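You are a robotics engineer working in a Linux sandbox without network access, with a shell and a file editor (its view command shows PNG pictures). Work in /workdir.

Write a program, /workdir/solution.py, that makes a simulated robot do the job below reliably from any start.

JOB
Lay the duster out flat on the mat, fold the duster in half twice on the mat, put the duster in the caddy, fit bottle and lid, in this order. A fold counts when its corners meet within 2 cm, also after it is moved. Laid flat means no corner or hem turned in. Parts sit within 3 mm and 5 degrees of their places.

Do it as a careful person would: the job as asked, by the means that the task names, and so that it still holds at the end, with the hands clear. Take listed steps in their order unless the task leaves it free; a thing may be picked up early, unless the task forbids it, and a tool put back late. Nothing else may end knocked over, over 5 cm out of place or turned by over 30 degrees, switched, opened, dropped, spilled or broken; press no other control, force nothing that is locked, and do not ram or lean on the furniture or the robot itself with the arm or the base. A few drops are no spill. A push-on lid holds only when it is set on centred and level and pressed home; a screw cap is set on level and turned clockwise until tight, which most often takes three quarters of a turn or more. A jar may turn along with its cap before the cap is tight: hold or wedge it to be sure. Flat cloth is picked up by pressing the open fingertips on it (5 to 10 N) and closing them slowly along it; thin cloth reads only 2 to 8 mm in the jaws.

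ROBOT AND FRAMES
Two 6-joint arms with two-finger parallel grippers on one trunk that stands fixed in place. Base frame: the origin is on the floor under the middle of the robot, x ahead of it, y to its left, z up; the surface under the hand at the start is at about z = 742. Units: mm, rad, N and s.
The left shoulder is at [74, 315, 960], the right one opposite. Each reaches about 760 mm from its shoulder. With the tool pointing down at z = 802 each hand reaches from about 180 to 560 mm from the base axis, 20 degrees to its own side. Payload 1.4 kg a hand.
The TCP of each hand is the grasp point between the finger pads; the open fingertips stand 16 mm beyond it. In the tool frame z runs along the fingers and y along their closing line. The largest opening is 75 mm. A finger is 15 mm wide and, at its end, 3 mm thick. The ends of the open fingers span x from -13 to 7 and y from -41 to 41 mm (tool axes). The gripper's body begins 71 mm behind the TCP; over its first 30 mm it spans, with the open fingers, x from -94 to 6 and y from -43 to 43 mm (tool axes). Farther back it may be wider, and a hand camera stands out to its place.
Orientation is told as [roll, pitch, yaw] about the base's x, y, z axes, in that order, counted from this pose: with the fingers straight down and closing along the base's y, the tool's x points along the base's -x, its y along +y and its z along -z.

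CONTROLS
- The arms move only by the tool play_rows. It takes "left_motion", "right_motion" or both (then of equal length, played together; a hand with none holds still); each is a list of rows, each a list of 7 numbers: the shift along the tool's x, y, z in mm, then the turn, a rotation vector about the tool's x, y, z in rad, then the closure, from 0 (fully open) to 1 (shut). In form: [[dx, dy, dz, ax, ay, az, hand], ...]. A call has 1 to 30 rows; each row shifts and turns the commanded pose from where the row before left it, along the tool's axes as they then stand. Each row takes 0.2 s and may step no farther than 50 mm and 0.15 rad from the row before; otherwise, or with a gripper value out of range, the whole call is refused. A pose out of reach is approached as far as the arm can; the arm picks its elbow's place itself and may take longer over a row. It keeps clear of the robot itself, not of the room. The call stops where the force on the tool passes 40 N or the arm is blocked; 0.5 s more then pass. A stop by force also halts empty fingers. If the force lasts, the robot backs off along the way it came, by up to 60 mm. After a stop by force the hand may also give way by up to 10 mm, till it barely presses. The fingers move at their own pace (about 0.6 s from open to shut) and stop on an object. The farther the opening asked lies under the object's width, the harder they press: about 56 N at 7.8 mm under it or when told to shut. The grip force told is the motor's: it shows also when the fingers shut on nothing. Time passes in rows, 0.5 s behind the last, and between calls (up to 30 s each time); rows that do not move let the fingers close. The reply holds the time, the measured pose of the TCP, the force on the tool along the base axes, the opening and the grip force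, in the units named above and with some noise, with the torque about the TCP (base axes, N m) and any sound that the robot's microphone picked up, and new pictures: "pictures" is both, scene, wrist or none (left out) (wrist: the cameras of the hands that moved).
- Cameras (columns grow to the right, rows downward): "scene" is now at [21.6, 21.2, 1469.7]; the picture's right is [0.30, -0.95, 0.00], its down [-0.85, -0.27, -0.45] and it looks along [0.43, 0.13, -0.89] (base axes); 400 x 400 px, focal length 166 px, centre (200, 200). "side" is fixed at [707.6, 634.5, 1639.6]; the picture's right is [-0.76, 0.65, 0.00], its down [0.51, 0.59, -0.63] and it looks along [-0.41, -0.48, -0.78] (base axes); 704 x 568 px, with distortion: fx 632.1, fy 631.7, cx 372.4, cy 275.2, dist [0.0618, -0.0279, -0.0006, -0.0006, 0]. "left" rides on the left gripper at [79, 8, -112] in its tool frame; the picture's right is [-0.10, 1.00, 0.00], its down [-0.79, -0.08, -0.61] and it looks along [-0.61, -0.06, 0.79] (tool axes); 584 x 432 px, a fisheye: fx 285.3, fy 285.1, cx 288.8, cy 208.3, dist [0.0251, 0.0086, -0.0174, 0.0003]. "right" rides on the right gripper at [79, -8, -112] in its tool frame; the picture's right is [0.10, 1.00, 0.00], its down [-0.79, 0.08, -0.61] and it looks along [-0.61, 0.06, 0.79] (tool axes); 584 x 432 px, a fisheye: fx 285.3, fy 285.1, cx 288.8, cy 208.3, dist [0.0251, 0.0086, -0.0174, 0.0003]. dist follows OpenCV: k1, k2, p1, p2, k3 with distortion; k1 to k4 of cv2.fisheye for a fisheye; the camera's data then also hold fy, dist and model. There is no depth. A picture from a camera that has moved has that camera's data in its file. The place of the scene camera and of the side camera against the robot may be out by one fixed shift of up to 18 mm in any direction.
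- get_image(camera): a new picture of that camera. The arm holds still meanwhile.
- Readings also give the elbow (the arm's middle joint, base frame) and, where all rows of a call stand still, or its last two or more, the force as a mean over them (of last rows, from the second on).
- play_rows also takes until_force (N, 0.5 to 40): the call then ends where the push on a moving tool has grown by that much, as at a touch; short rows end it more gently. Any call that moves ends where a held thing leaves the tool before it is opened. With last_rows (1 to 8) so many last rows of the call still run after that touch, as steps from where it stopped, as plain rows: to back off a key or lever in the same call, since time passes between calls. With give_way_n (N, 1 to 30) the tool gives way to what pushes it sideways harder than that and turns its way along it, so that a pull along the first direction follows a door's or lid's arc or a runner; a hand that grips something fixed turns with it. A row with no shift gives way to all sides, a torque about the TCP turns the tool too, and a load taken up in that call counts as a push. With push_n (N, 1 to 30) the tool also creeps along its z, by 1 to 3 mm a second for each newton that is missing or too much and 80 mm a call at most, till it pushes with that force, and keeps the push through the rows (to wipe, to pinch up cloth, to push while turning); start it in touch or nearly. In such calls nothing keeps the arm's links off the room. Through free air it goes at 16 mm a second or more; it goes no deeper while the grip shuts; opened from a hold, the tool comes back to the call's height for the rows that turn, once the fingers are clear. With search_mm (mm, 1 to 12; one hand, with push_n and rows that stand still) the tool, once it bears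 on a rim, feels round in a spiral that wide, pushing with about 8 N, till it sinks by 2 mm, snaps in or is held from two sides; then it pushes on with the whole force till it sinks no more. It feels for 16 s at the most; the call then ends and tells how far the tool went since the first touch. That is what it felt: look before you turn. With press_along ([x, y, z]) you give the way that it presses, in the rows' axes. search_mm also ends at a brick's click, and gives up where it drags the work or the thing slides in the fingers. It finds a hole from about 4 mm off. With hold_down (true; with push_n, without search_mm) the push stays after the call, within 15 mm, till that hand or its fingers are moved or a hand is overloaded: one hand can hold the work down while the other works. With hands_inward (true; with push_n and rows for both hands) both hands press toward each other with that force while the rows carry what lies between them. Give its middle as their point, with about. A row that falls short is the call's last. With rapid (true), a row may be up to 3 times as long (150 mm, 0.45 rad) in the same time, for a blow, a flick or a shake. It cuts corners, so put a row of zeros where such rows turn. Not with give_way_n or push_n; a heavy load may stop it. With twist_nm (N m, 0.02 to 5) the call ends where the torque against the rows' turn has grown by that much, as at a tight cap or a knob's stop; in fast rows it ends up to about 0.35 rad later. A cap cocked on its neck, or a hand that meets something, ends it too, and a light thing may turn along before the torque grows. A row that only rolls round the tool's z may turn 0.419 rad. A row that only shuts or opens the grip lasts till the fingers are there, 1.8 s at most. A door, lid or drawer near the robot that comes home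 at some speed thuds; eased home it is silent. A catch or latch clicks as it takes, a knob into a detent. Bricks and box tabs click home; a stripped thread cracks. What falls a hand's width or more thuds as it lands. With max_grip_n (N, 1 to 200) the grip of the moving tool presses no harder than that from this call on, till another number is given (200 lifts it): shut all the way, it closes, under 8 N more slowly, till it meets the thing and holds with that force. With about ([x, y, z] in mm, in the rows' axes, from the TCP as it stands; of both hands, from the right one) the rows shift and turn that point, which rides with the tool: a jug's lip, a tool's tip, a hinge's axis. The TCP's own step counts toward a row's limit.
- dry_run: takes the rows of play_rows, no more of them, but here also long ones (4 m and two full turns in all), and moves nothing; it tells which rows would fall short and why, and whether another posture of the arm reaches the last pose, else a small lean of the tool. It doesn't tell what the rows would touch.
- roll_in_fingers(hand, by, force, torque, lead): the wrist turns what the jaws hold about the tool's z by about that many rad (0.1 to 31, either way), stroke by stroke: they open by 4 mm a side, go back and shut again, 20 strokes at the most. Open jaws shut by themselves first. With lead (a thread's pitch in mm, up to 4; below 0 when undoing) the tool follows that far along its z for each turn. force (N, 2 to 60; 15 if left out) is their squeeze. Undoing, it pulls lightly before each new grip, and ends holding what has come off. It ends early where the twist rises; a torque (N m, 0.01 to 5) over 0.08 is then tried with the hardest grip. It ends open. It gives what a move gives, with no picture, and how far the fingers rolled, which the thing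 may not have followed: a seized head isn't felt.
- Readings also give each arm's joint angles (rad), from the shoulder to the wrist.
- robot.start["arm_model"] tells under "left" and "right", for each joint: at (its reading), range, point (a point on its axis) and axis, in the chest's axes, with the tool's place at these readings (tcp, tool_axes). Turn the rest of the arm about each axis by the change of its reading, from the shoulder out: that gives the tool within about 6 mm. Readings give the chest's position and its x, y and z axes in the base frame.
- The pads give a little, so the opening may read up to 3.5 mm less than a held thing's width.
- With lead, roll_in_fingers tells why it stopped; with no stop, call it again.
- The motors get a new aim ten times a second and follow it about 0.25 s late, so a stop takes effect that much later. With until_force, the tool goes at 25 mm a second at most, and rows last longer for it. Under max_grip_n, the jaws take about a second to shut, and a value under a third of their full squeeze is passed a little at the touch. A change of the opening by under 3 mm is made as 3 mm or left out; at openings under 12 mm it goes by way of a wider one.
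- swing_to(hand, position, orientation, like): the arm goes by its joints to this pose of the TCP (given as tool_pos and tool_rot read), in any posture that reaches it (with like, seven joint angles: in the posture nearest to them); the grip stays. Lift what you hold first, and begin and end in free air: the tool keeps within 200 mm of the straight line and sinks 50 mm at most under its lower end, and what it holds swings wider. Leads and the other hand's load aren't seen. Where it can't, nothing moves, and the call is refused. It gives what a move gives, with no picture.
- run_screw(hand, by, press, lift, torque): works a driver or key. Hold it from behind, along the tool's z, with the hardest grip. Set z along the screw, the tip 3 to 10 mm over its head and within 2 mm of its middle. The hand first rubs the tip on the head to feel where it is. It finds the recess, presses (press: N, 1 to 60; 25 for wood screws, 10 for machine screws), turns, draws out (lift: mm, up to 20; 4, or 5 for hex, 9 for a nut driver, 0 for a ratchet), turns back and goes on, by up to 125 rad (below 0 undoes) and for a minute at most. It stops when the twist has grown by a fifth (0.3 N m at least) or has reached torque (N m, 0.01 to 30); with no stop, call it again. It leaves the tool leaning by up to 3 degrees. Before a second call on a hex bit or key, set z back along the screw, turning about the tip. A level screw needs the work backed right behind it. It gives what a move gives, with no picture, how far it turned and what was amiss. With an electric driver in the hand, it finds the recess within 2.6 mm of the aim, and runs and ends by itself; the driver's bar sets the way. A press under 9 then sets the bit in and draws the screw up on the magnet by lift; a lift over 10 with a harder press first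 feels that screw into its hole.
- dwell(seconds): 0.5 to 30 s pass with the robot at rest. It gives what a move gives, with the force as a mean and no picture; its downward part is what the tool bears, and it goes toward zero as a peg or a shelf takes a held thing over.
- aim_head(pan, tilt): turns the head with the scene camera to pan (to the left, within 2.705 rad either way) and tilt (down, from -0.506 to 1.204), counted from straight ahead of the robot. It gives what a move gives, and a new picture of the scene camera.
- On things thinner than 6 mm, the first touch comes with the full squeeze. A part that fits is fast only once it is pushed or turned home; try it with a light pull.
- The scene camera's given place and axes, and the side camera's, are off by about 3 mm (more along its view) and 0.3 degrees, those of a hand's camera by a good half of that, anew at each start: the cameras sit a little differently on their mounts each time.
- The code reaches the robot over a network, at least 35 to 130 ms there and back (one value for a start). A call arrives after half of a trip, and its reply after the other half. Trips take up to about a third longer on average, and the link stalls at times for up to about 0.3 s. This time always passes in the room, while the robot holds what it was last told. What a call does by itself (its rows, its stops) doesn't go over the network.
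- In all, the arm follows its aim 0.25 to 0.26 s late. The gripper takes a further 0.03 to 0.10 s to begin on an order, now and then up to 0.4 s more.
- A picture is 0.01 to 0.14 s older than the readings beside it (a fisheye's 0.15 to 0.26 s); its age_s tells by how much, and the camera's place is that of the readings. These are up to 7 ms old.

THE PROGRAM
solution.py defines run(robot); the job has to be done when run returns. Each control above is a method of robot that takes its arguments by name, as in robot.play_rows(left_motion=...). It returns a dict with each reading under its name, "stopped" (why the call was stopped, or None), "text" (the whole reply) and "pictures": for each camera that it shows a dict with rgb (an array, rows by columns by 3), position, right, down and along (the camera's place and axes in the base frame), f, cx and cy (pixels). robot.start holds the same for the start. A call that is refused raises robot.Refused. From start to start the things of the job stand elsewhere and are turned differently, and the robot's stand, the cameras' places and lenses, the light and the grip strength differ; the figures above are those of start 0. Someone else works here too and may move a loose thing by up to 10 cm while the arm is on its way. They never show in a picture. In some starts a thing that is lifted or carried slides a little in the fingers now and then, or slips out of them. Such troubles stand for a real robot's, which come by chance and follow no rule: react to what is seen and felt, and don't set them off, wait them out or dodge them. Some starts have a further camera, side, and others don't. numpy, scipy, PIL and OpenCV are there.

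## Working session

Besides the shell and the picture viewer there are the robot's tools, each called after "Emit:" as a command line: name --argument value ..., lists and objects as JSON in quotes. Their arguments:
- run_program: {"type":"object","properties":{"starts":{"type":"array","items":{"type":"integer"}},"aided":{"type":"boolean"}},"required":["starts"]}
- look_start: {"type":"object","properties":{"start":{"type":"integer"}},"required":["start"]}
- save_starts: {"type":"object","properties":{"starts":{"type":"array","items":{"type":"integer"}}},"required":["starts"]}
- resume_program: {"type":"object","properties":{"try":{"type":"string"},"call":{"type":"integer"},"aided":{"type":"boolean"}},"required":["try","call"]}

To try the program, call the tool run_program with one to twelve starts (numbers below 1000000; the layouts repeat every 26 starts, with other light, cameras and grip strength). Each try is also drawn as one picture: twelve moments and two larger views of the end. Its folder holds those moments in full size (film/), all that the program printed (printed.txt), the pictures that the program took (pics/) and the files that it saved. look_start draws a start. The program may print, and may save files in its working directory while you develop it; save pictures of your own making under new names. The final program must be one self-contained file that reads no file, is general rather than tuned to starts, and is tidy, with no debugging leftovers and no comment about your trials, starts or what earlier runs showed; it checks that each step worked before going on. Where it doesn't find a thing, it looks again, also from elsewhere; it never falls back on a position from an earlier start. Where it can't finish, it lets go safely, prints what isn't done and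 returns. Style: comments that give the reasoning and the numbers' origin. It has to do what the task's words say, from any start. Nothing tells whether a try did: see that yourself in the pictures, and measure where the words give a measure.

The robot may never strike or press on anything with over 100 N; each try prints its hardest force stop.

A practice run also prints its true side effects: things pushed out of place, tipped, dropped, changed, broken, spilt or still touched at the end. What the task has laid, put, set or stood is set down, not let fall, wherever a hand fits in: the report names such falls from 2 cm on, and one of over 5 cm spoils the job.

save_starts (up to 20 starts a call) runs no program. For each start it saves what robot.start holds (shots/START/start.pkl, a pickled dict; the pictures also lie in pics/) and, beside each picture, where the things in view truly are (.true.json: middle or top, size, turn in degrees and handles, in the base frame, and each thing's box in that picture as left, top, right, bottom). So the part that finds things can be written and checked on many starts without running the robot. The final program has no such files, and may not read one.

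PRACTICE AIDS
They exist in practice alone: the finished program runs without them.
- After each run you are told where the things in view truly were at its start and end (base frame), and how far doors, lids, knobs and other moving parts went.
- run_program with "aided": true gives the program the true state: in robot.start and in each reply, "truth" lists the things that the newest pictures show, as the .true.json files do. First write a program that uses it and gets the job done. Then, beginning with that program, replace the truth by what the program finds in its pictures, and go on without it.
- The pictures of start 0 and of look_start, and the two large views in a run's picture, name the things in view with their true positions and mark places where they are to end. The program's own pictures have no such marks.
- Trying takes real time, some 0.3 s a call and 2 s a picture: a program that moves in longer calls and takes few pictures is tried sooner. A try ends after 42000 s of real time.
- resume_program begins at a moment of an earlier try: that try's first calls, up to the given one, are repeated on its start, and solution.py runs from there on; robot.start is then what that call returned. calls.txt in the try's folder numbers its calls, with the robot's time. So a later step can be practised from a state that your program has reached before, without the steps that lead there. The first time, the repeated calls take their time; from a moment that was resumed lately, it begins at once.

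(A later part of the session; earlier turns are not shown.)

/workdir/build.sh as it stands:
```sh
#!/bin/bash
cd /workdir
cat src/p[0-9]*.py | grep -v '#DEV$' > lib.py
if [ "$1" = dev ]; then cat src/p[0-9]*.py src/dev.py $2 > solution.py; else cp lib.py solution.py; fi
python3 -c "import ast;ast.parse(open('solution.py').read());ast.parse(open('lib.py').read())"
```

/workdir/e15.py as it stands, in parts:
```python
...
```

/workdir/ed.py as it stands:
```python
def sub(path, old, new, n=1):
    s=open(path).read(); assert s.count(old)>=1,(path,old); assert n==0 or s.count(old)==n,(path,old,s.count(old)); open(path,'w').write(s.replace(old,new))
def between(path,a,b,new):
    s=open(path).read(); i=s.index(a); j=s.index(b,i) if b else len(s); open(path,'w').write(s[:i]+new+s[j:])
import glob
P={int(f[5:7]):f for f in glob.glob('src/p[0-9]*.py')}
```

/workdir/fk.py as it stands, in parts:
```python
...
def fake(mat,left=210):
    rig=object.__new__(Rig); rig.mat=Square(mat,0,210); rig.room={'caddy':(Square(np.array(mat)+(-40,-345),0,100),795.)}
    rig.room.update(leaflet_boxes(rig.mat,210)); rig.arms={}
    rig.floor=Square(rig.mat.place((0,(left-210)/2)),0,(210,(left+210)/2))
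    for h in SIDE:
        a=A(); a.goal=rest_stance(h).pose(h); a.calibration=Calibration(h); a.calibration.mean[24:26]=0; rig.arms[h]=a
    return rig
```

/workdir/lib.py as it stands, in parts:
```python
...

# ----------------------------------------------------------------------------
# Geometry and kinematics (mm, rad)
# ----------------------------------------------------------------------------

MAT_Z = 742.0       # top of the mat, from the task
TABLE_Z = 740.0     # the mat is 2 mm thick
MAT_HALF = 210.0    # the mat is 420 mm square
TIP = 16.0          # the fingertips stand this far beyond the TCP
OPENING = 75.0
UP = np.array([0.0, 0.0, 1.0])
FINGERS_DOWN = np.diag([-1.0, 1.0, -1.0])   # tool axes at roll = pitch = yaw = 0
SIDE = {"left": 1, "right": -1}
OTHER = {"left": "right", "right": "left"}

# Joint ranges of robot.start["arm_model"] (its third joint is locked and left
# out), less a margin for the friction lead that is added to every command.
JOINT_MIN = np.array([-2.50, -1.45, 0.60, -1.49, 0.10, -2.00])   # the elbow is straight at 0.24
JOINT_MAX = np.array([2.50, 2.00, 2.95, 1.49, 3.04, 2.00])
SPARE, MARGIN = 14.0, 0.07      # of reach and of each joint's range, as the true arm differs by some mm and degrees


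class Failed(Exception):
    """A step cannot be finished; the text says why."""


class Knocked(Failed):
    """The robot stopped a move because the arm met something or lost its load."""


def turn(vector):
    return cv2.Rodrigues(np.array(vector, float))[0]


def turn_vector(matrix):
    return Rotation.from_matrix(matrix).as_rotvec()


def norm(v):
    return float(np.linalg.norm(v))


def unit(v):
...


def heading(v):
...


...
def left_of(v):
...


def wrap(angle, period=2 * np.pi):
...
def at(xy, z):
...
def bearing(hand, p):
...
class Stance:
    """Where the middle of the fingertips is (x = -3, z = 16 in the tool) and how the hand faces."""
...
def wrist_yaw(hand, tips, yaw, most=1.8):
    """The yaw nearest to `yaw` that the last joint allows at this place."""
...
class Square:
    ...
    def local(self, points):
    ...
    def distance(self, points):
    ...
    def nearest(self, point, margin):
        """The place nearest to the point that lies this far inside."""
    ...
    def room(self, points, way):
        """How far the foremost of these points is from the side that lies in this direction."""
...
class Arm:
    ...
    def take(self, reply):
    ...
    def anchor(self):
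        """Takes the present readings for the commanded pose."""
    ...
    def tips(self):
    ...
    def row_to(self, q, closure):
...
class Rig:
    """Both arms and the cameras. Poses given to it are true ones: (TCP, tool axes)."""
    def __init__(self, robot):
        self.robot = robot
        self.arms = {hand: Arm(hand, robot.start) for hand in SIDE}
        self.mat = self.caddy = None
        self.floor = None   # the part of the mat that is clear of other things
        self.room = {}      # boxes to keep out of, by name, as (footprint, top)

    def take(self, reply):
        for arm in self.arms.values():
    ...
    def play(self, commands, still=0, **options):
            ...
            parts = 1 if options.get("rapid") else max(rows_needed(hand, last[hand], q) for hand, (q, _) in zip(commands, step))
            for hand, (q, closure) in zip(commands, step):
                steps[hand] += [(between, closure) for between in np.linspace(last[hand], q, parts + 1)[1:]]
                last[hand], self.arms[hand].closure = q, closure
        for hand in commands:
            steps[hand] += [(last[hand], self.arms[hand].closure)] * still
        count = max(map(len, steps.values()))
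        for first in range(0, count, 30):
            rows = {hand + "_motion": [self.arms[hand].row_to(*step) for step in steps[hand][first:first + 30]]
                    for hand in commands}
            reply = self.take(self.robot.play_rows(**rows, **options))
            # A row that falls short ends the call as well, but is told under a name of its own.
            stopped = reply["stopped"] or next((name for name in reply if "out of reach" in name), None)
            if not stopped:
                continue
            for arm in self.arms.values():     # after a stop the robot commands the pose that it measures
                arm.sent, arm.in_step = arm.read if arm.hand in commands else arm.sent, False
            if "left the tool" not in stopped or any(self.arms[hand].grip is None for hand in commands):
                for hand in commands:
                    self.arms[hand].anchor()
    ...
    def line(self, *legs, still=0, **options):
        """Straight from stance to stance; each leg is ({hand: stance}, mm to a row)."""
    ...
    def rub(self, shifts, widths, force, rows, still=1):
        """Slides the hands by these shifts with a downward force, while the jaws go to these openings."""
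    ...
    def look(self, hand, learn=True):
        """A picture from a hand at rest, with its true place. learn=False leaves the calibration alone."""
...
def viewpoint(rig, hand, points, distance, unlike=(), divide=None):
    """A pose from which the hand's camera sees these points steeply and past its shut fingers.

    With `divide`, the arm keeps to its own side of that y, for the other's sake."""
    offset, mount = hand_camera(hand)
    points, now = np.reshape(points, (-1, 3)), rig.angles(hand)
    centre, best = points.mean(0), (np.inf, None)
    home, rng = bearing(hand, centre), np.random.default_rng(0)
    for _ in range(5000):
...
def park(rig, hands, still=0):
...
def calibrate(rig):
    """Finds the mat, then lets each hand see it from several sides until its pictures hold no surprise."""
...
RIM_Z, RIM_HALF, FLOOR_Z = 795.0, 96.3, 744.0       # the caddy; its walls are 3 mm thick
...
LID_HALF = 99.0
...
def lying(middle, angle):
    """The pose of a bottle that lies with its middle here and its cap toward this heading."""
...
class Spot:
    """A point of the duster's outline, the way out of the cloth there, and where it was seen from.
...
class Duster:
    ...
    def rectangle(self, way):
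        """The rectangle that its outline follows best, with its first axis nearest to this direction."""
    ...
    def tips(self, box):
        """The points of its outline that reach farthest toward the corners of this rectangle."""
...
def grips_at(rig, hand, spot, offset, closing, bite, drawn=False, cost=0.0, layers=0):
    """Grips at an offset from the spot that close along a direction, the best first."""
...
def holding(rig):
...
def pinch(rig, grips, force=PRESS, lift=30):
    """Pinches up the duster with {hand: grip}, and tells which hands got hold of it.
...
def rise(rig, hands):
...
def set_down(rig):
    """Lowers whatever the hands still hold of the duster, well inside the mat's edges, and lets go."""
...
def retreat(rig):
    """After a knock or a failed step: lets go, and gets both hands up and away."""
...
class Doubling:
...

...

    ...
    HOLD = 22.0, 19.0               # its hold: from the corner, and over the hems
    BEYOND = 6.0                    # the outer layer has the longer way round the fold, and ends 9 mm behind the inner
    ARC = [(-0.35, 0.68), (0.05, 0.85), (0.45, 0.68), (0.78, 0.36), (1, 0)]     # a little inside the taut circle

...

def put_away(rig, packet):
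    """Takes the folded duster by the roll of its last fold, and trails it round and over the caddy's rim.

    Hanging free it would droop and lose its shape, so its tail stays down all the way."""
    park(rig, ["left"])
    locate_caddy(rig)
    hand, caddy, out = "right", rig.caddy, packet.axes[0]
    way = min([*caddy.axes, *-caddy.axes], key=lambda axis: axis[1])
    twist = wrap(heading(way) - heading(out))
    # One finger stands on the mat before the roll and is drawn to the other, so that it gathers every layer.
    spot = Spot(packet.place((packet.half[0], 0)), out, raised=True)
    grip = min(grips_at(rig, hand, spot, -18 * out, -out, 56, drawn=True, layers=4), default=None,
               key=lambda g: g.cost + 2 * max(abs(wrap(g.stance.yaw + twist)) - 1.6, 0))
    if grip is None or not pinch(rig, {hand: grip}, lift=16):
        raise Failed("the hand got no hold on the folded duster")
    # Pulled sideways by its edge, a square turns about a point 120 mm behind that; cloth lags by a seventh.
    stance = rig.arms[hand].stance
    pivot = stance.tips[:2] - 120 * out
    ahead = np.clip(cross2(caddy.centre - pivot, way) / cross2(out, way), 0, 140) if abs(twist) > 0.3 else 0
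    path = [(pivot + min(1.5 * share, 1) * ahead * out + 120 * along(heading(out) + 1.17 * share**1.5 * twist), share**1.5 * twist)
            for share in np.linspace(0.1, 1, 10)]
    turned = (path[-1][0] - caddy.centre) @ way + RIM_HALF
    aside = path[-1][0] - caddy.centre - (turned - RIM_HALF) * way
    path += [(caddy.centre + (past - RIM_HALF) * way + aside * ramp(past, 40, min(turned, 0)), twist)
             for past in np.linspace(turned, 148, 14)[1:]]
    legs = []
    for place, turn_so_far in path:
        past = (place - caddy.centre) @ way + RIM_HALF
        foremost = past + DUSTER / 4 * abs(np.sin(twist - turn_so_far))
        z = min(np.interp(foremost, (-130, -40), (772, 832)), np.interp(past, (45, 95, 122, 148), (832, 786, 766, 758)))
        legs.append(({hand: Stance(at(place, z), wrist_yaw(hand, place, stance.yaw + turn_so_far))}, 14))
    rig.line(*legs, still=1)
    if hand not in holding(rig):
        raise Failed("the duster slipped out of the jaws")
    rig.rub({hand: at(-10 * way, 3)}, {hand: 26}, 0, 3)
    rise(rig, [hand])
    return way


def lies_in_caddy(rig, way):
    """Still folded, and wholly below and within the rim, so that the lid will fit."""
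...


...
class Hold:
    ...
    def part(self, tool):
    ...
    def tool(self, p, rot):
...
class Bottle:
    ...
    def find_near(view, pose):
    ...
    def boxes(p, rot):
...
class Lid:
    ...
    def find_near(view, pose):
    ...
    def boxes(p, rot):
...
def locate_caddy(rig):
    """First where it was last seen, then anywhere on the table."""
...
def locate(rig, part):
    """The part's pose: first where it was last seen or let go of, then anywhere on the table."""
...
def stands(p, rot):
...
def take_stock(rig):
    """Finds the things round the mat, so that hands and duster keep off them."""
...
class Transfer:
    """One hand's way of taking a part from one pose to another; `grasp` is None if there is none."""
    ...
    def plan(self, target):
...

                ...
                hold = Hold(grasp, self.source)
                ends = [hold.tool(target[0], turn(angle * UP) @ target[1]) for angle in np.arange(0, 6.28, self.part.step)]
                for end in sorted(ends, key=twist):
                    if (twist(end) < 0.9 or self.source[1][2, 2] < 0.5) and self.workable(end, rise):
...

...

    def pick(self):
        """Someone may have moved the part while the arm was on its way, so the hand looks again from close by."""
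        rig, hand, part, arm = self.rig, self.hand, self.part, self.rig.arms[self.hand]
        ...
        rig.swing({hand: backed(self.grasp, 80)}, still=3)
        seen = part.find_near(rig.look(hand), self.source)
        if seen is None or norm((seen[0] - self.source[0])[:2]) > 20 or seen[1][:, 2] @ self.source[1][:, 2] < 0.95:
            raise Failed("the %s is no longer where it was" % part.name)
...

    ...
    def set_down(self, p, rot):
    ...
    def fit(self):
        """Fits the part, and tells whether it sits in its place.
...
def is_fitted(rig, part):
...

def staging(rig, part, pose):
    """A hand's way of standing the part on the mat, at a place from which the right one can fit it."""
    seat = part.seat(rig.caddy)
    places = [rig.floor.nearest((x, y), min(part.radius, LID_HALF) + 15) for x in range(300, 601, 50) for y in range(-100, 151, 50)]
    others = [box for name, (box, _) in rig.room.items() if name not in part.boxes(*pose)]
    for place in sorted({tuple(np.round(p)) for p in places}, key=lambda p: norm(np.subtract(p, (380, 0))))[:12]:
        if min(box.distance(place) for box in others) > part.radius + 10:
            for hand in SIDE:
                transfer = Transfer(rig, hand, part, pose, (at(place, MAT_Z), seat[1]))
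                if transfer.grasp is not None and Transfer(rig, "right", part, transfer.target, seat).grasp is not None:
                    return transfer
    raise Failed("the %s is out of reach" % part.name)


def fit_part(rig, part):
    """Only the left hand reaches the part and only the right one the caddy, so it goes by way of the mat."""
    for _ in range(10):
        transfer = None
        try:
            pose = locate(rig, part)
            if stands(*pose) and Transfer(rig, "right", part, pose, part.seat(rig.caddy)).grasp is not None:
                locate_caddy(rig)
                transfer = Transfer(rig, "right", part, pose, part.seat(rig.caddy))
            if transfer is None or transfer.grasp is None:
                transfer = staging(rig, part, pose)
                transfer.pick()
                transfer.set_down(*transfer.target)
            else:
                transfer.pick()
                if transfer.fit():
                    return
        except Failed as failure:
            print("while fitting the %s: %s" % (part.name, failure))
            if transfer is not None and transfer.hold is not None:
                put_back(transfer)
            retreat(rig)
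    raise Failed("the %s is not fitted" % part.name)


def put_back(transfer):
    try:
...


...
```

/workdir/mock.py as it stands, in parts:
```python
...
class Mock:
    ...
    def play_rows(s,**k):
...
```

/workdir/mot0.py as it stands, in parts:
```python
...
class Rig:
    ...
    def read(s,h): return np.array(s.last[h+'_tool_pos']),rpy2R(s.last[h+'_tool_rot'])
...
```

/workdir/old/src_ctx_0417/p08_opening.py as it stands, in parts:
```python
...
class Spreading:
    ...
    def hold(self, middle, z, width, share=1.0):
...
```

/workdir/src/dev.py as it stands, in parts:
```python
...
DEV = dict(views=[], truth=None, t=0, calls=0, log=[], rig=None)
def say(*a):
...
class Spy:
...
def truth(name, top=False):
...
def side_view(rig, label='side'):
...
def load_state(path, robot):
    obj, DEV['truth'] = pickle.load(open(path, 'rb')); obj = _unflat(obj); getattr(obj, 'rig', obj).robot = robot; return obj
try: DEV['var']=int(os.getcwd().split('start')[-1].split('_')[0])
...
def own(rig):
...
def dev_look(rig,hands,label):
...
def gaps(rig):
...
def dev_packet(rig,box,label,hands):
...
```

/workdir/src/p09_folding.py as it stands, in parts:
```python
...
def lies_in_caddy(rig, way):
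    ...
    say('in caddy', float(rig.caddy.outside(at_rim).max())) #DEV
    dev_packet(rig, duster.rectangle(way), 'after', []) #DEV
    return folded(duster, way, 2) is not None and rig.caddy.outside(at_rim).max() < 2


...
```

```bash
cd /workdir && cp -r src old/src_046 && python3 - <<'E'
from ed import *
s=open(P[9]).read(); old=s[s.index('def put_away'):s.index('def lies_in_caddy')]
open('e19r.py','w').write(old.replace('def put_away','def put_away_roll').replace("-18 * out, -out, 56,","-26 * out, -out, 70,").replace("turned, 148, 14","turned, 128, 14").replace("(45, 95, 122, 148)","(35, 80, 105, 128)").replace("    rig.rub({hand: at(-10 * way, 3)}","    rig.rub({hand: at(0 * way, 3)}"))
between(P[9],'def put_away','def lies_in_caddy','''def put_away(rig, packet):
    """Takes the folded duster by its closed edge, and trails it over the caddy's rim.

    Held there, its layers can neither slide nor swing on each other. Hanging free
    it would droop and lose its shape, so its tail stays down all the way."""
    park(rig, ["left"])
    locate_caddy(rig)
    hand, caddy, out, way = "right", rig.caddy, -packet.axes[1], -rig.caddy.axes[1]
    dev_pk(rig, 'before', [], out) #DEV
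    # One finger stands on the mat and is drawn to the other, so that every layer rises between them.
    spot, bite = Spot(packet.place((0, -packet.half[1])), out, raised=True), 72
    bite = DEV['V'].get('bite', bite) #DEV
    grips = grips_at(rig, hand, spot, (9 - bite / 2) * out, -out, bite, drawn=True, layers=4)
    if not grips or not pinch(rig, {hand: grips[0]}, lift=14):
        raise Failed("the hand got no hold on the folded duster")
    dev_pk(rig, 'held', [hand], out) #DEV
    stance, entry = rig.arms[hand].stance, caddy.centre - (RIM_HALF + 10) * way
    start, share = stance.tips[:2], np.linspace(0, 1, 13)[1:, None]
    pull = 0.25 * norm(entry - start)
    curve = (1 - share)**2 * (start + share * (2 * start + 3 * pull * out)) + share**2 * ((3 - 2 * share) * entry - 3 * (1 - share) * pull * way)
    tail, legs = start - 70 * out, []
    for place in [*curve, *np.linspace(entry, caddy.centre + 22 * way, 10)[1:]]:
        ahead = unit(place - tail)
        tail, past = place - 70 * ahead, (place - caddy.centre) @ way + RIM_HALF
        z = np.interp(past, (-75, -18, 35, 75, 102, 118), (760, 822, 822, 800, 770, 754))
        legs.append(({hand: Stance(at(place, z), wrist_yaw(hand, place, stance.yaw + wrap(heading(ahead) - heading(out))))}, 12))
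    rig.line(*legs[:12], still=1); dev_pk(rig, 'entry', [hand], way); rig.line(*legs[12:16], still=1); dev_pk(rig, 'rim', [], way); legs = legs[16:] #DEV
    rig.line(*legs, still=1)
    dev_pk(rig, 'inside', [hand], way) #DEV
    if hand not in holding(rig):
        raise Failed("the duster slipped out of the jaws")
    rig.rub({hand: at(8 * way, 2)}, {hand: 28}, 0, 3)
    rise(rig, [hand])
    return way


''')
sub(P[9],"    dev_packet(rig, duster.rectangle(way), 'after', []) #DEV\n","    dev_pk(rig, 'after', [], way) #DEV\n")
sub(P[9],"BEYOND = 6.0 ","BEYOND = 2.0 ")
open('src/dev.py','a').write('''
DEV['V']={}
def dev_pk(rig, label, hands, u):
    dev_look(rig, hands, 'near')
    if DEV.get('looks',1): side_view(rig, label + '_side')
    if not truth('duster'): return
    c = own(rig)
    if label == 'before': DEV['order'] = np.argsort(c[:, 2])
    d = c[DEV['order']] - c[DEV['order'][0]]
    say('PK', label, '(along,left,z)', np.c_[d[:, :2] @ u, d[:, :2] @ left_of(u), d[:, 2]].round().astype(int).tolist()[1:], 'at', at(rig.caddy.local(c.mean(0)), c[:, 2].mean()), 'max', gaps(rig).max(), 'open', truth('duster')['lies_open'], 'top', truth('duster')['top_z'], 'tips', rig.arms['right'].tips(), 'w', rig.arms['right'].width)
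''')
# looking: retries differ
sub(P[4],"home, rng = bearing(hand, centre), np.random.default_rng(0)","home, rng = bearing(hand, centre), rig.chance")
sub(P[3],"""        self.room = {}      # boxes to keep out of, by name, as (footprint, top)
""","""        self.room = {}      # boxes to keep out of, by name, as (footprint, top)
        self.chance = np.random.default_rng(0)      # so that no second look is from just the same place
""")
sub(P[3],"""            rows = {hand + "_motion": [self.arms[hand].row_to(*step) for step in steps[hand][first:first + 30]]
                    for hand in commands}
            reply = self.take(self.robot.play_rows(**rows, **options))
""","""            before = {hand: self.arms[hand].sent for hand in commands}
            rows = {hand + "_motion": [self.arms[hand].row_to(*step) for step in steps[hand][first:first + 30]]
                    for hand in commands}
            try:
                reply = self.take(self.robot.play_rows(**rows, **options))
            except self.robot.Refused as refusal:
                for hand, sent in before.items():
                    self.arms[hand].anchor()
                    self.arms[hand].sent = sent
                raise Knocked(str(refusal))
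""")
sub('src/dev.py',"getattr(obj, 'rig', obj).robot = robot;","getattr(obj, 'rig', obj).robot = robot; getattr(obj, 'rig', obj).chance = np.random.default_rng(0);")
sub('fk.py',"rig.arms={}","rig.arms={}; rig.chance=np.random.default_rng(0)")
# parts
sub(P[10],"""                ends = [hold.tool(target[0], turn(angle * UP) @ target[1]) for angle in np.arange(0, 6.28, self.part.step)]
""","""                angles = np.arange(0, 6.28, self.part.step) if target[1][2, 2] > 0.5 else [0]
                ends = [hold.tool(target[0], turn(angle * UP) @ target[1]) for angle in angles]
""")
between(P[10],"def staging","def put_back",'''def staging(rig, part, pose):
    """A hand's way of standing the part on the mat, at a place from which the right one can fit it.

    A fallen bottle can be stood up only if its cap points toward the robot; else it is first laid down that way."""
    seat = part.seat(rig.caddy)
    places = [rig.floor.nearest((x, y), min(part.radius, LID_HALF) + 15) for x in range(300, 601, 50) for y in range(-100, 151, 50)]
    others = [box for name, (box, _) in rig.room.items() if name not in part.boxes(*pose)]
    places = [place for place in sorted({tuple(np.round(p)) for p in places}, key=lambda p: norm(np.subtract(p, (380, 0))))[:12]
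              if min(box.distance(place) for box in others) > part.radius + 10]
    for place, hand in product(places, SIDE):
        transfer = Transfer(rig, hand, part, pose, (at(place, MAT_Z), seat[1]))
        if transfer.grasp is not None and Transfer(rig, "right", part, transfer.target, seat).grasp is not None:
            return transfer
    for off, hand in product((0, 0.7, -0.7, 1.3, -1.3, 1.8, -1.8), SIDE) if pose[1][2, 2] < 0.5 else []:
        place = rig.floor.nearest((400, 60 * SIDE[hand]), 90)
        transfer = Transfer(rig, hand, part, pose, lying(place, bearing(hand, place) + np.pi + off))
        if transfer.grasp is not None:
            return transfer
    raise Failed("the %s is out of reach" % part.name)


def fit_part(rig, part):
    """Only the left hand reaches the part and only the right one the caddy, so it goes by way of the mat."""
    before = np.full(3, np.inf)
    for _ in range(14):
        transfer = None
        try:
            pose = locate(rig, part)
            unmoved, before = norm(pose[0] - before) < 5, pose[0]
            if stands(*pose) and Transfer(rig, "right", part, pose, part.seat(rig.caddy)).grasp is not None:
                locate_caddy(rig)
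                transfer = Transfer(rig, "right", part, pose, part.seat(rig.caddy))
            if transfer is None or transfer.grasp is None:
                transfer = staging(rig, part, pose)
                transfer.pick(unmoved)
                transfer.set_down(*transfer.target)
            else:
                transfer.pick(unmoved)
                if transfer.fit():
                    return
        except Failed as failure:
            print("while fitting the %s: %s" % (part.name, failure))
            say('FAILED', failure) #DEV
            if transfer is not None and transfer.hold is not None:
                put_back(transfer)
            retreat(rig)
    raise Failed("the %s is not fitted" % part.name)


''')
sub(P[10],'''    def pick(self):
        """Someone may have moved the part while the arm was on its way, so the hand looks again from close by."""''','''    def pick(self, unmoved):
        """Someone may have moved the part while the arm was on its way, so the hand looks again from close by.

        Should that look show nothing, it goes on only if two looks from afar have found the part `unmoved`."""''')
sub(P[10],"seen = part.find_near(rig.look(hand), self.source)\n","seen = part.find_near(rig.look(hand), self.source) or (self.source if unmoved else None)\n")
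open(P[11],'w').write('''

# ----------------------------------------------------------------------------
# The job
# ----------------------------------------------------------------------------

def get_ready(rig):
    for last in (False, False, True):
        try:
            calibrate(rig)
            return take_stock(rig)
        except Failed as failure:
            if last:
                raise
            print("while getting ready:", failure)


def close_caddy(rig):
    """The lid passes close by the bottle, so that is looked at once more."""
    fit_part(rig, Lid)
    if not any(is_fitted(rig, Bottle) for _ in range(3)):
        fit_part(rig, Bottle)


def run(robot):
    rig = Rig(robot)
    steps = [("find the things", get_ready),
             ("lay the duster flat, fold it twice and put it in the caddy", stow_duster),
             ("fit the bottle", lambda rig: fit_part(rig, Bottle)),
             ("fit the lid", close_caddy)]
    for index, (_, step) in enumerate(steps):
        try:
            step(rig)
        except (Failed, robot.Refused) as failure:
            print("Stopped: %s. Not done: %s." % (failure, "; ".join(name for name, _ in steps[index:])))
            return retreat(rig)
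    park(rig, SIDE)
    print("The job is done.")
''')
E
cat > e19.py <<'E'
_run, _put, _in, _folded = run, put_away, lies_in_caddy, folded
VARS = [dict(bite=72), dict(bite=62), dict(roll=1), dict(bite=72), dict(bite=62), dict(bite=54)]
def put_away(rig, packet):
    n = DEV['n'] = DEV.get('n', -1) + 1
    V = DEV['V'] = VARS[(DEV['var'] + 2 * n) % len(VARS)]; say('VARIANT', V)
    if V.get('roll'): dev_pk(rig, 'before', [], -packet.axes[1])
    return (put_away_roll if V.get('roll') else _put)(rig, packet)
def lies_in_caddy(rig, way):
    seen = _in(rig, way); good = gaps(rig).max() < 24; say('VERDICT seen', seen, 'true', gaps(rig).max())
    return good
def folded(duster, way, folds):
    box = _folded(duster, way, folds)
    if box is None and folds == 2 and gaps(DEV['rig']).max() < 40: say('ACCEPTED by truth'); return duster.rectangle(way)
    return box
def run(robot):
    DEV['limit'] = 950
    try: _run(Spy(robot))
    except TimeUp: say('TIME UP')
E
cat e19r.py e19.py > e19all.py; ./build.sh dev e19all.py; sed -i 's/for off in .*/for off in [(0,0),(100,-100),(120,380),(180,-350)]:/' t73.py; timeout 200 python3 t73.py; cat mock.py | head -70
```

```text
(380, -50) (0, 0) ['l0.1', 'l0.4', 'l0.4', 'l0.4', 'l0.4', 'l0.4', 'r0.4', 'r0.4'] 2s
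(380, -50) (100, -100) ['r0.1', 'r0.1', 'l0.8', 'l0.6', 'l0.8', 'r0.4', 'r0.4', 'r0.1'] 3s
(380, -50) (120, 380) ['l0.1', 'l0.0', 'l0.4', 'l0.4', 'l0.4', 'l0.4', 'l0.4', 'l0.0'] 3s
(380, -50) (180, -350) ['r0.3', 'r0.3', 'r0.4', 'r0.4', 'r0.4', 'r0.4', 'r0.2', 'r0.3'] 2s
(480, 100) (0, 0) ['l0.1', 'l0.0', 'l0.4', 'l0.4', 'l0.4', 'l0.4', 'r0.6', 'l0.1'] 4s
(480, 100) (100, -100) ['l0.7', 'r0.7', '----', 'l0.5', 'l0.6', 'r0.5', '----', 'l0.7'] 2s
(480, 100) (120, 380) ['l0.6', 'l0.6', '----', 'l0.6', 'l0.4', 'l0.4', '----', 'l0.7'] 2s
(480, 100) (180, -350) ['----', 'r0.8', '----', '----', 'r0.5', '----', '----', '----'] 1s
"""Kinematic stand-in for smoke tests: python3 mock.py START"""
import sys,os,pickle,json,glob,runpy,numpy as np,cv2
from scipy.spatial.transform import Rotation
import lib
from lib import *
class Refused(Exception): pass
class Mock:
    Refused=Refused
    def __init__(s,n):
        s.start=pickle.load(open(f'/workdir/shots/{n}/start.pkl','rb')); s.t=0; s.T={}; s.start['pictures'].pop('side',None)
        for f in glob.glob(f'/workdir/shots/{n}/pics/*.true.json'):
            j=json.load(open(f)); j=j if isinstance(j,list) else [v for v in j.values() if isinstance(v,list)][0]
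            for t in j: s.T[t['name']+('T' if 'top' in t else '')]=t
        s.start['truth']=list(s.T.values()); s.mat=Square(s.T['matT']['top'],0,210)
        s.pose={h:(np.array(s.start[h+'_tool_pos']),Rotation.from_euler('xyz',s.start[h+'_tool_rot']).as_matrix()@FINGERS_DOWN) for h in SIDE}
        s.w={h:75. for h in SIDE}; s.held={h:False for h in SIDE}; s.scene=s.start['pictures']['scene']; s.k=0
        c=np.array(s.T['duster']['centre'][:2]); w=s.mat.nearest((430,0),165)
        s.shapes=[c+np.array([(-60,-60),(10,-110),(60,-30),(50,70),(-10,100),(-60,40)]),
                  w+np.array([(150,-150),(150,150),(-20,60),(-150,-150)]), w+np.array([(147,-147),(147,147),(-125,135),(-105,0),(-125,-135)]),
                  w+np.array([(147,-147),(147,147),(-147,147),(-147,-147)]), w+np.array([(0,-150),(0,150),(-150,150),(-150,-150)]),w+np.array([(0,-150),(0,0),(-150,0),(-150,-150)]),w+np.array([(0,0),(0,1),(1,0)])]
        s.poly=s.shapes[0]; s.part={}; s.was={}; s.open={h:True for h in SIDE}
    def reply(s,**k):
        if s.k>=3:
            if not hasattr(s,'own') or s.k==3: s.own=np.c_[s.shapes[3],[744]*4]
            o=s.own.copy()
            for h in SIDE:
                if s.held[h]:
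                    near=np.linalg.norm(s.own[:,:2]-s.at[h][:2],axis=1)<70; o[near]+=s.pose[h][0]-s.at[h]
            s.T['duster']['own_corners']=o.tolist()
        r=dict(t=s.t,stopped=None,text='',pictures={},truth=list(s.T.values()))
        for h in SIDE:
            p,R=s.pose[h]; r[h+'_tool_pos']=p.tolist(); r[h+'_tool_rot']=Rotation.from_matrix(R@FINGERS_DOWN).as_euler('xyz').tolist(); r[h+'_width']=s.w[h]; r[h+'_force']=[0,0,0]; r[h+'_finger_force']=0.; r[h+'_joint angles']=[0]*7
        if all(s.held.values()) and s.pose['left'][0][2]>1000:
            d=s.pose['left'][0]-s.pose['right'][0]; over=max(norm(d)-275,0)/2
            for h in SIDE: r[h+'_tool_pos']=(s.pose[h][0]-SIDE[h]*unit(d)*over).tolist()
        r.update(k); return r
    def play_rows(s,**k):
        for h in SIDE:
            rows=k.get(h+'_motion')
            if not rows: continue
            assert len(rows)<=30
            for r in rows:
                m=3 if k.get('rapid') else 1
                assert norm(r[:3])<=50*m and norm(r[3:6])<=.15*m and 0<=r[6]<=1,r
                p,R=s.pose[h]; s.pose[h]=p+R@r[:3],R@turn(r[3:6]); w=75*(1-r[6])
                if norm((s.pose[h][0]-p)[:2])>9 and s.held[h] and 775<p[2]: s.dir=unit((s.pose[h][0]-p)[:2])
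                if w<2.5 and s.w[h]>2.6 and p[2]<790 and s.open[h]: s.held[h]=True; s.__dict__.setdefault('at',{})[h]=p.copy(); s.high=0
                if w<1 and not any(s.held.values()) and p[2]<765 and s.k==2 and not s.open[h] and s.t>s.__dict__.setdefault('ti',s.t)+20: s.k=3; s.poly=s.shapes[3]
                s.open[h]=w>2.5
                if w>9 and s.held[h]:
                    s.held[h]=False
                    if not any(s.held.values()) and (s.k<4 or (s.k==4 and s.high>950) or (s.k==5 and s.mat.outside(p)>0)):
                        s.k=min(s.k+1,len(s.shapes)-1); s.poly=s.shapes[s.k]
                        if s.k in (4,5):
                            a,b=s.was['left'],s.was['right']; u=unit(a-b); v=left_of(u)*np.sign(left_of(u)@s.dir); c=(a+b)/2; L=147 if s.k==4 else 74
                            s.poly=np.array([c+u*L+v*22,c-u*L+v*22,c-u*L-v*125,c+u*L-v*125]); print('laid',c,v,s.dir)
                            s.own=np.c_[s.poly[[3,2,2,3]] if s.k==4 else s.poly[[1]*4],[744]*4]
                            if s.k==5: s.poly=s.mat.nearest((390,0),100)+np.array([(-72,-72),(72,-72),(72,72),(-72,72)]); s.own=np.c_[s.poly[[0]*4],[744]*4]
                        if s.k==6: s.poly=np.array(s.T['caddyT']['top'][:2])+np.array([(-70,-70),(70,-70),(70,70),(-70,70)])
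                if s.held[h]: s.was[h]=s.pose[h][0][:2]; s.high=max(s.high,s.pose[h][0][2])
                s.w[h]=max(w,(w+1.6+3*(s.k>=4))*s.held[h])
                for n,hz,ww in (('polish bottle',16,31),('caddy lid',17,32)):
                    c=np.array(s.T[n]['centre'])+hz*UP
                    if w<ww and (s.part.get(h)==n or norm(c-s.pose[h][0])<14):
                        s.part[h]=n; s.w[h]=ww; s.held[h]=False; s.T[n]['centre']=(s.pose[h][0]-hz*UP).tolist()
                    elif s.part.get(h)==n: s.part[h]=None; s.T[n]['centre'][2]=742+(52 if hz==16 else 20)
            n=len(rows)
        s.t+=.2*n+.6
        if sum(s.held.values())==1 and s.k==0 and s.t>0:
            h=[h for h in SIDE if s.held[h]][0]; p=s.pose[h][0][:2]; d=unit(s.mat.centre+(0,0)-p); e=np.array([-d[1],d[0]])
```

```bash
cd /workdir && cat e19r.py e19.py e15.py > e20.py; ./build.sh dev e20.py; python3 mres.py 24 /workdir/runs/015_start50/state_1_147.pkl 450 50 0 147 2>&1 | tail -4; grep "PK\|VARI" /tmp/mock*/dev.txt | tail -7 | cut -c1-200; sed -i 's/^VARS = \[dict(bite=72)/VARS = [dict(roll=1)/' e20.py;  ./build.sh dev e20.py; python3 mres.py 24 /workdir/runs/015_start50/state_1_147.pkl 450 50 0 147 2>&1 | tail -4; ./build.sh dev e19all.py; timeout 200 python3 mock.py 1 2>&1 | tail -5 | cut -c1-200
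```

```text
  File "/workdir/solution.py", line 3067, in folded
    box = _folded(duster, way, folds)
  [Previous line repeated 992 more times]
RecursionError: maximum recursion depth exceeded
/tmp/mock_start2/dev.txt:[0 0s] VARIANT 2 shut 0.00 {'shake': 1, 'swing': 0.0, 'carry': 2, 'high': 830, 'tents': [(100, 45, 0, 60), (100, 50, 4, 70), (12, 0, 6, 46)]}
/tmp/mock_start21/dev.txt:[0 0s] VARIANT 9 {'shake': 0, 'swing': 0.5, 'carry': 1, 'recoil': 0, 'iron': 5, 'drag': 1}
/tmp/mock_start4/dev.txt:[0 0s] VARIANT 4 shut 0.00 {'shake': 0, 'swing': 0.5, 'carry': 1, 'high': 830, 'tents': [(100, 30, 4, 70), (100, 50, 4, 70), (12, 0, 6, 46)]}
/tmp/mock_start6/dev.txt:[0 0s] VARIANT 6 shut 0.00 {'shake': 1, 'swing': 0.0, 'carry': 0, 'high': 890, 'tents': [(12, 0, 6, 46), (100, 50, 4, 70)]}
/tmp/mock_start7/dev.txt:[0 0s] VARIANT 7 shut 2.00 {'shake': 1, 'swing': 0.0, 'carry': 1, 'high': 890, 'tents': [(70, 30, 4, 56), (100, 50, 4, 70), (12, 0, 6, 46)]}
/tmp/mock_start8/dev.txt:[0 0s] VARIANT 8 shut 0.00 {'shake': 0, 'swing': 0.0, 'carry': 2, 'high': 890, 'tents': [(100, 45, 0, 60), (100, 50, 4, 70), (12, 0, 6, 46)]}
/tmp/mock_start9/dev.txt:[0 0s] VARIANT 9 {'shake': 0, 'swing': 0.5, 'carry': 1, 'recoil': 0, 'iron': 5, 'drag': 1}
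  File "/workdir/solution.py", line 3067, in folded
    box = _folded(duster, way, folds)
  [Previous line repeated 992 more times]
RecursionError: maximum recursion depth exceeded
laid [437.55869126 -52.56313599] [-0.16519214 -0.9862614 ] [-0.61761316 -0.78648203]
while handling the duster: the first fold is not neat
laid [533.55051098  61.3413808 ] [ 0.99953925 -0.03035277] [ 0.99942035 -0.03404365]
1 ended 954.0000000000009
```

```bash
cd /workdir && rm -rf /tmp/mock_start*; sed -i 's/_folded/_fold0/g' e19.py; cat e19r.py e19.py > e19all.py; cat e19r.py e19.py e15.py > e20.py; ./build.sh dev e20.py; python3 mres.py 24 /workdir/runs/015_start50/state_1_147.pkl 450 50 0 147 2>&1 | tail -7 | cut -c1-200;  sed -i 's/^VARS = \[dict(bite=72)/VARS = [dict(roll=1)/' e20.py;  ./build.sh dev e20.py; python3 mres.py 24 /workdir/runs/015_start50/state_1_147.pkl 450 50 0 147 2>&1 | tail -6 | cut -c1-200; ./build.sh dev e19all.py
```

```text
[58 96s] STATE 2_58
[58 96s] VARIANT {'bite': 72}
[67 109s] PINCH right Spot [398.8 -48.8 744. ] q 0.00 angle 0.00 own 0 107.74 bite 72 draw 36.00 cost 0.00 yaw -17 pitch -0.00 shift [0. 0. 0.] err [-14.6 -15.5 -26.6] F [0. 0. 0.]
[69 113s] lifted [4.6]
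[80 132s] FAILED the duster was not found
[80 132s] TIME UP
while handling the duster: the duster was not found
[58 96s] VARIANT {'roll': 1}
[68 112s] PINCH right Spot [488.8  -1.2 744. ] q 0.00 angle 0.00 own 0 209.55 bite 70 draw 35.00 cost 0.16 yaw 72 pitch 0.20 shift [0. 0. 0.] err [-11.5 -15.6 -32.8] F [0. 0. 0.]
[70 115s] lifted [4.6]
[78 133s] FAILED the duster was not found
[78 133s] TIME UP
while handling the duster: the duster was not found
```

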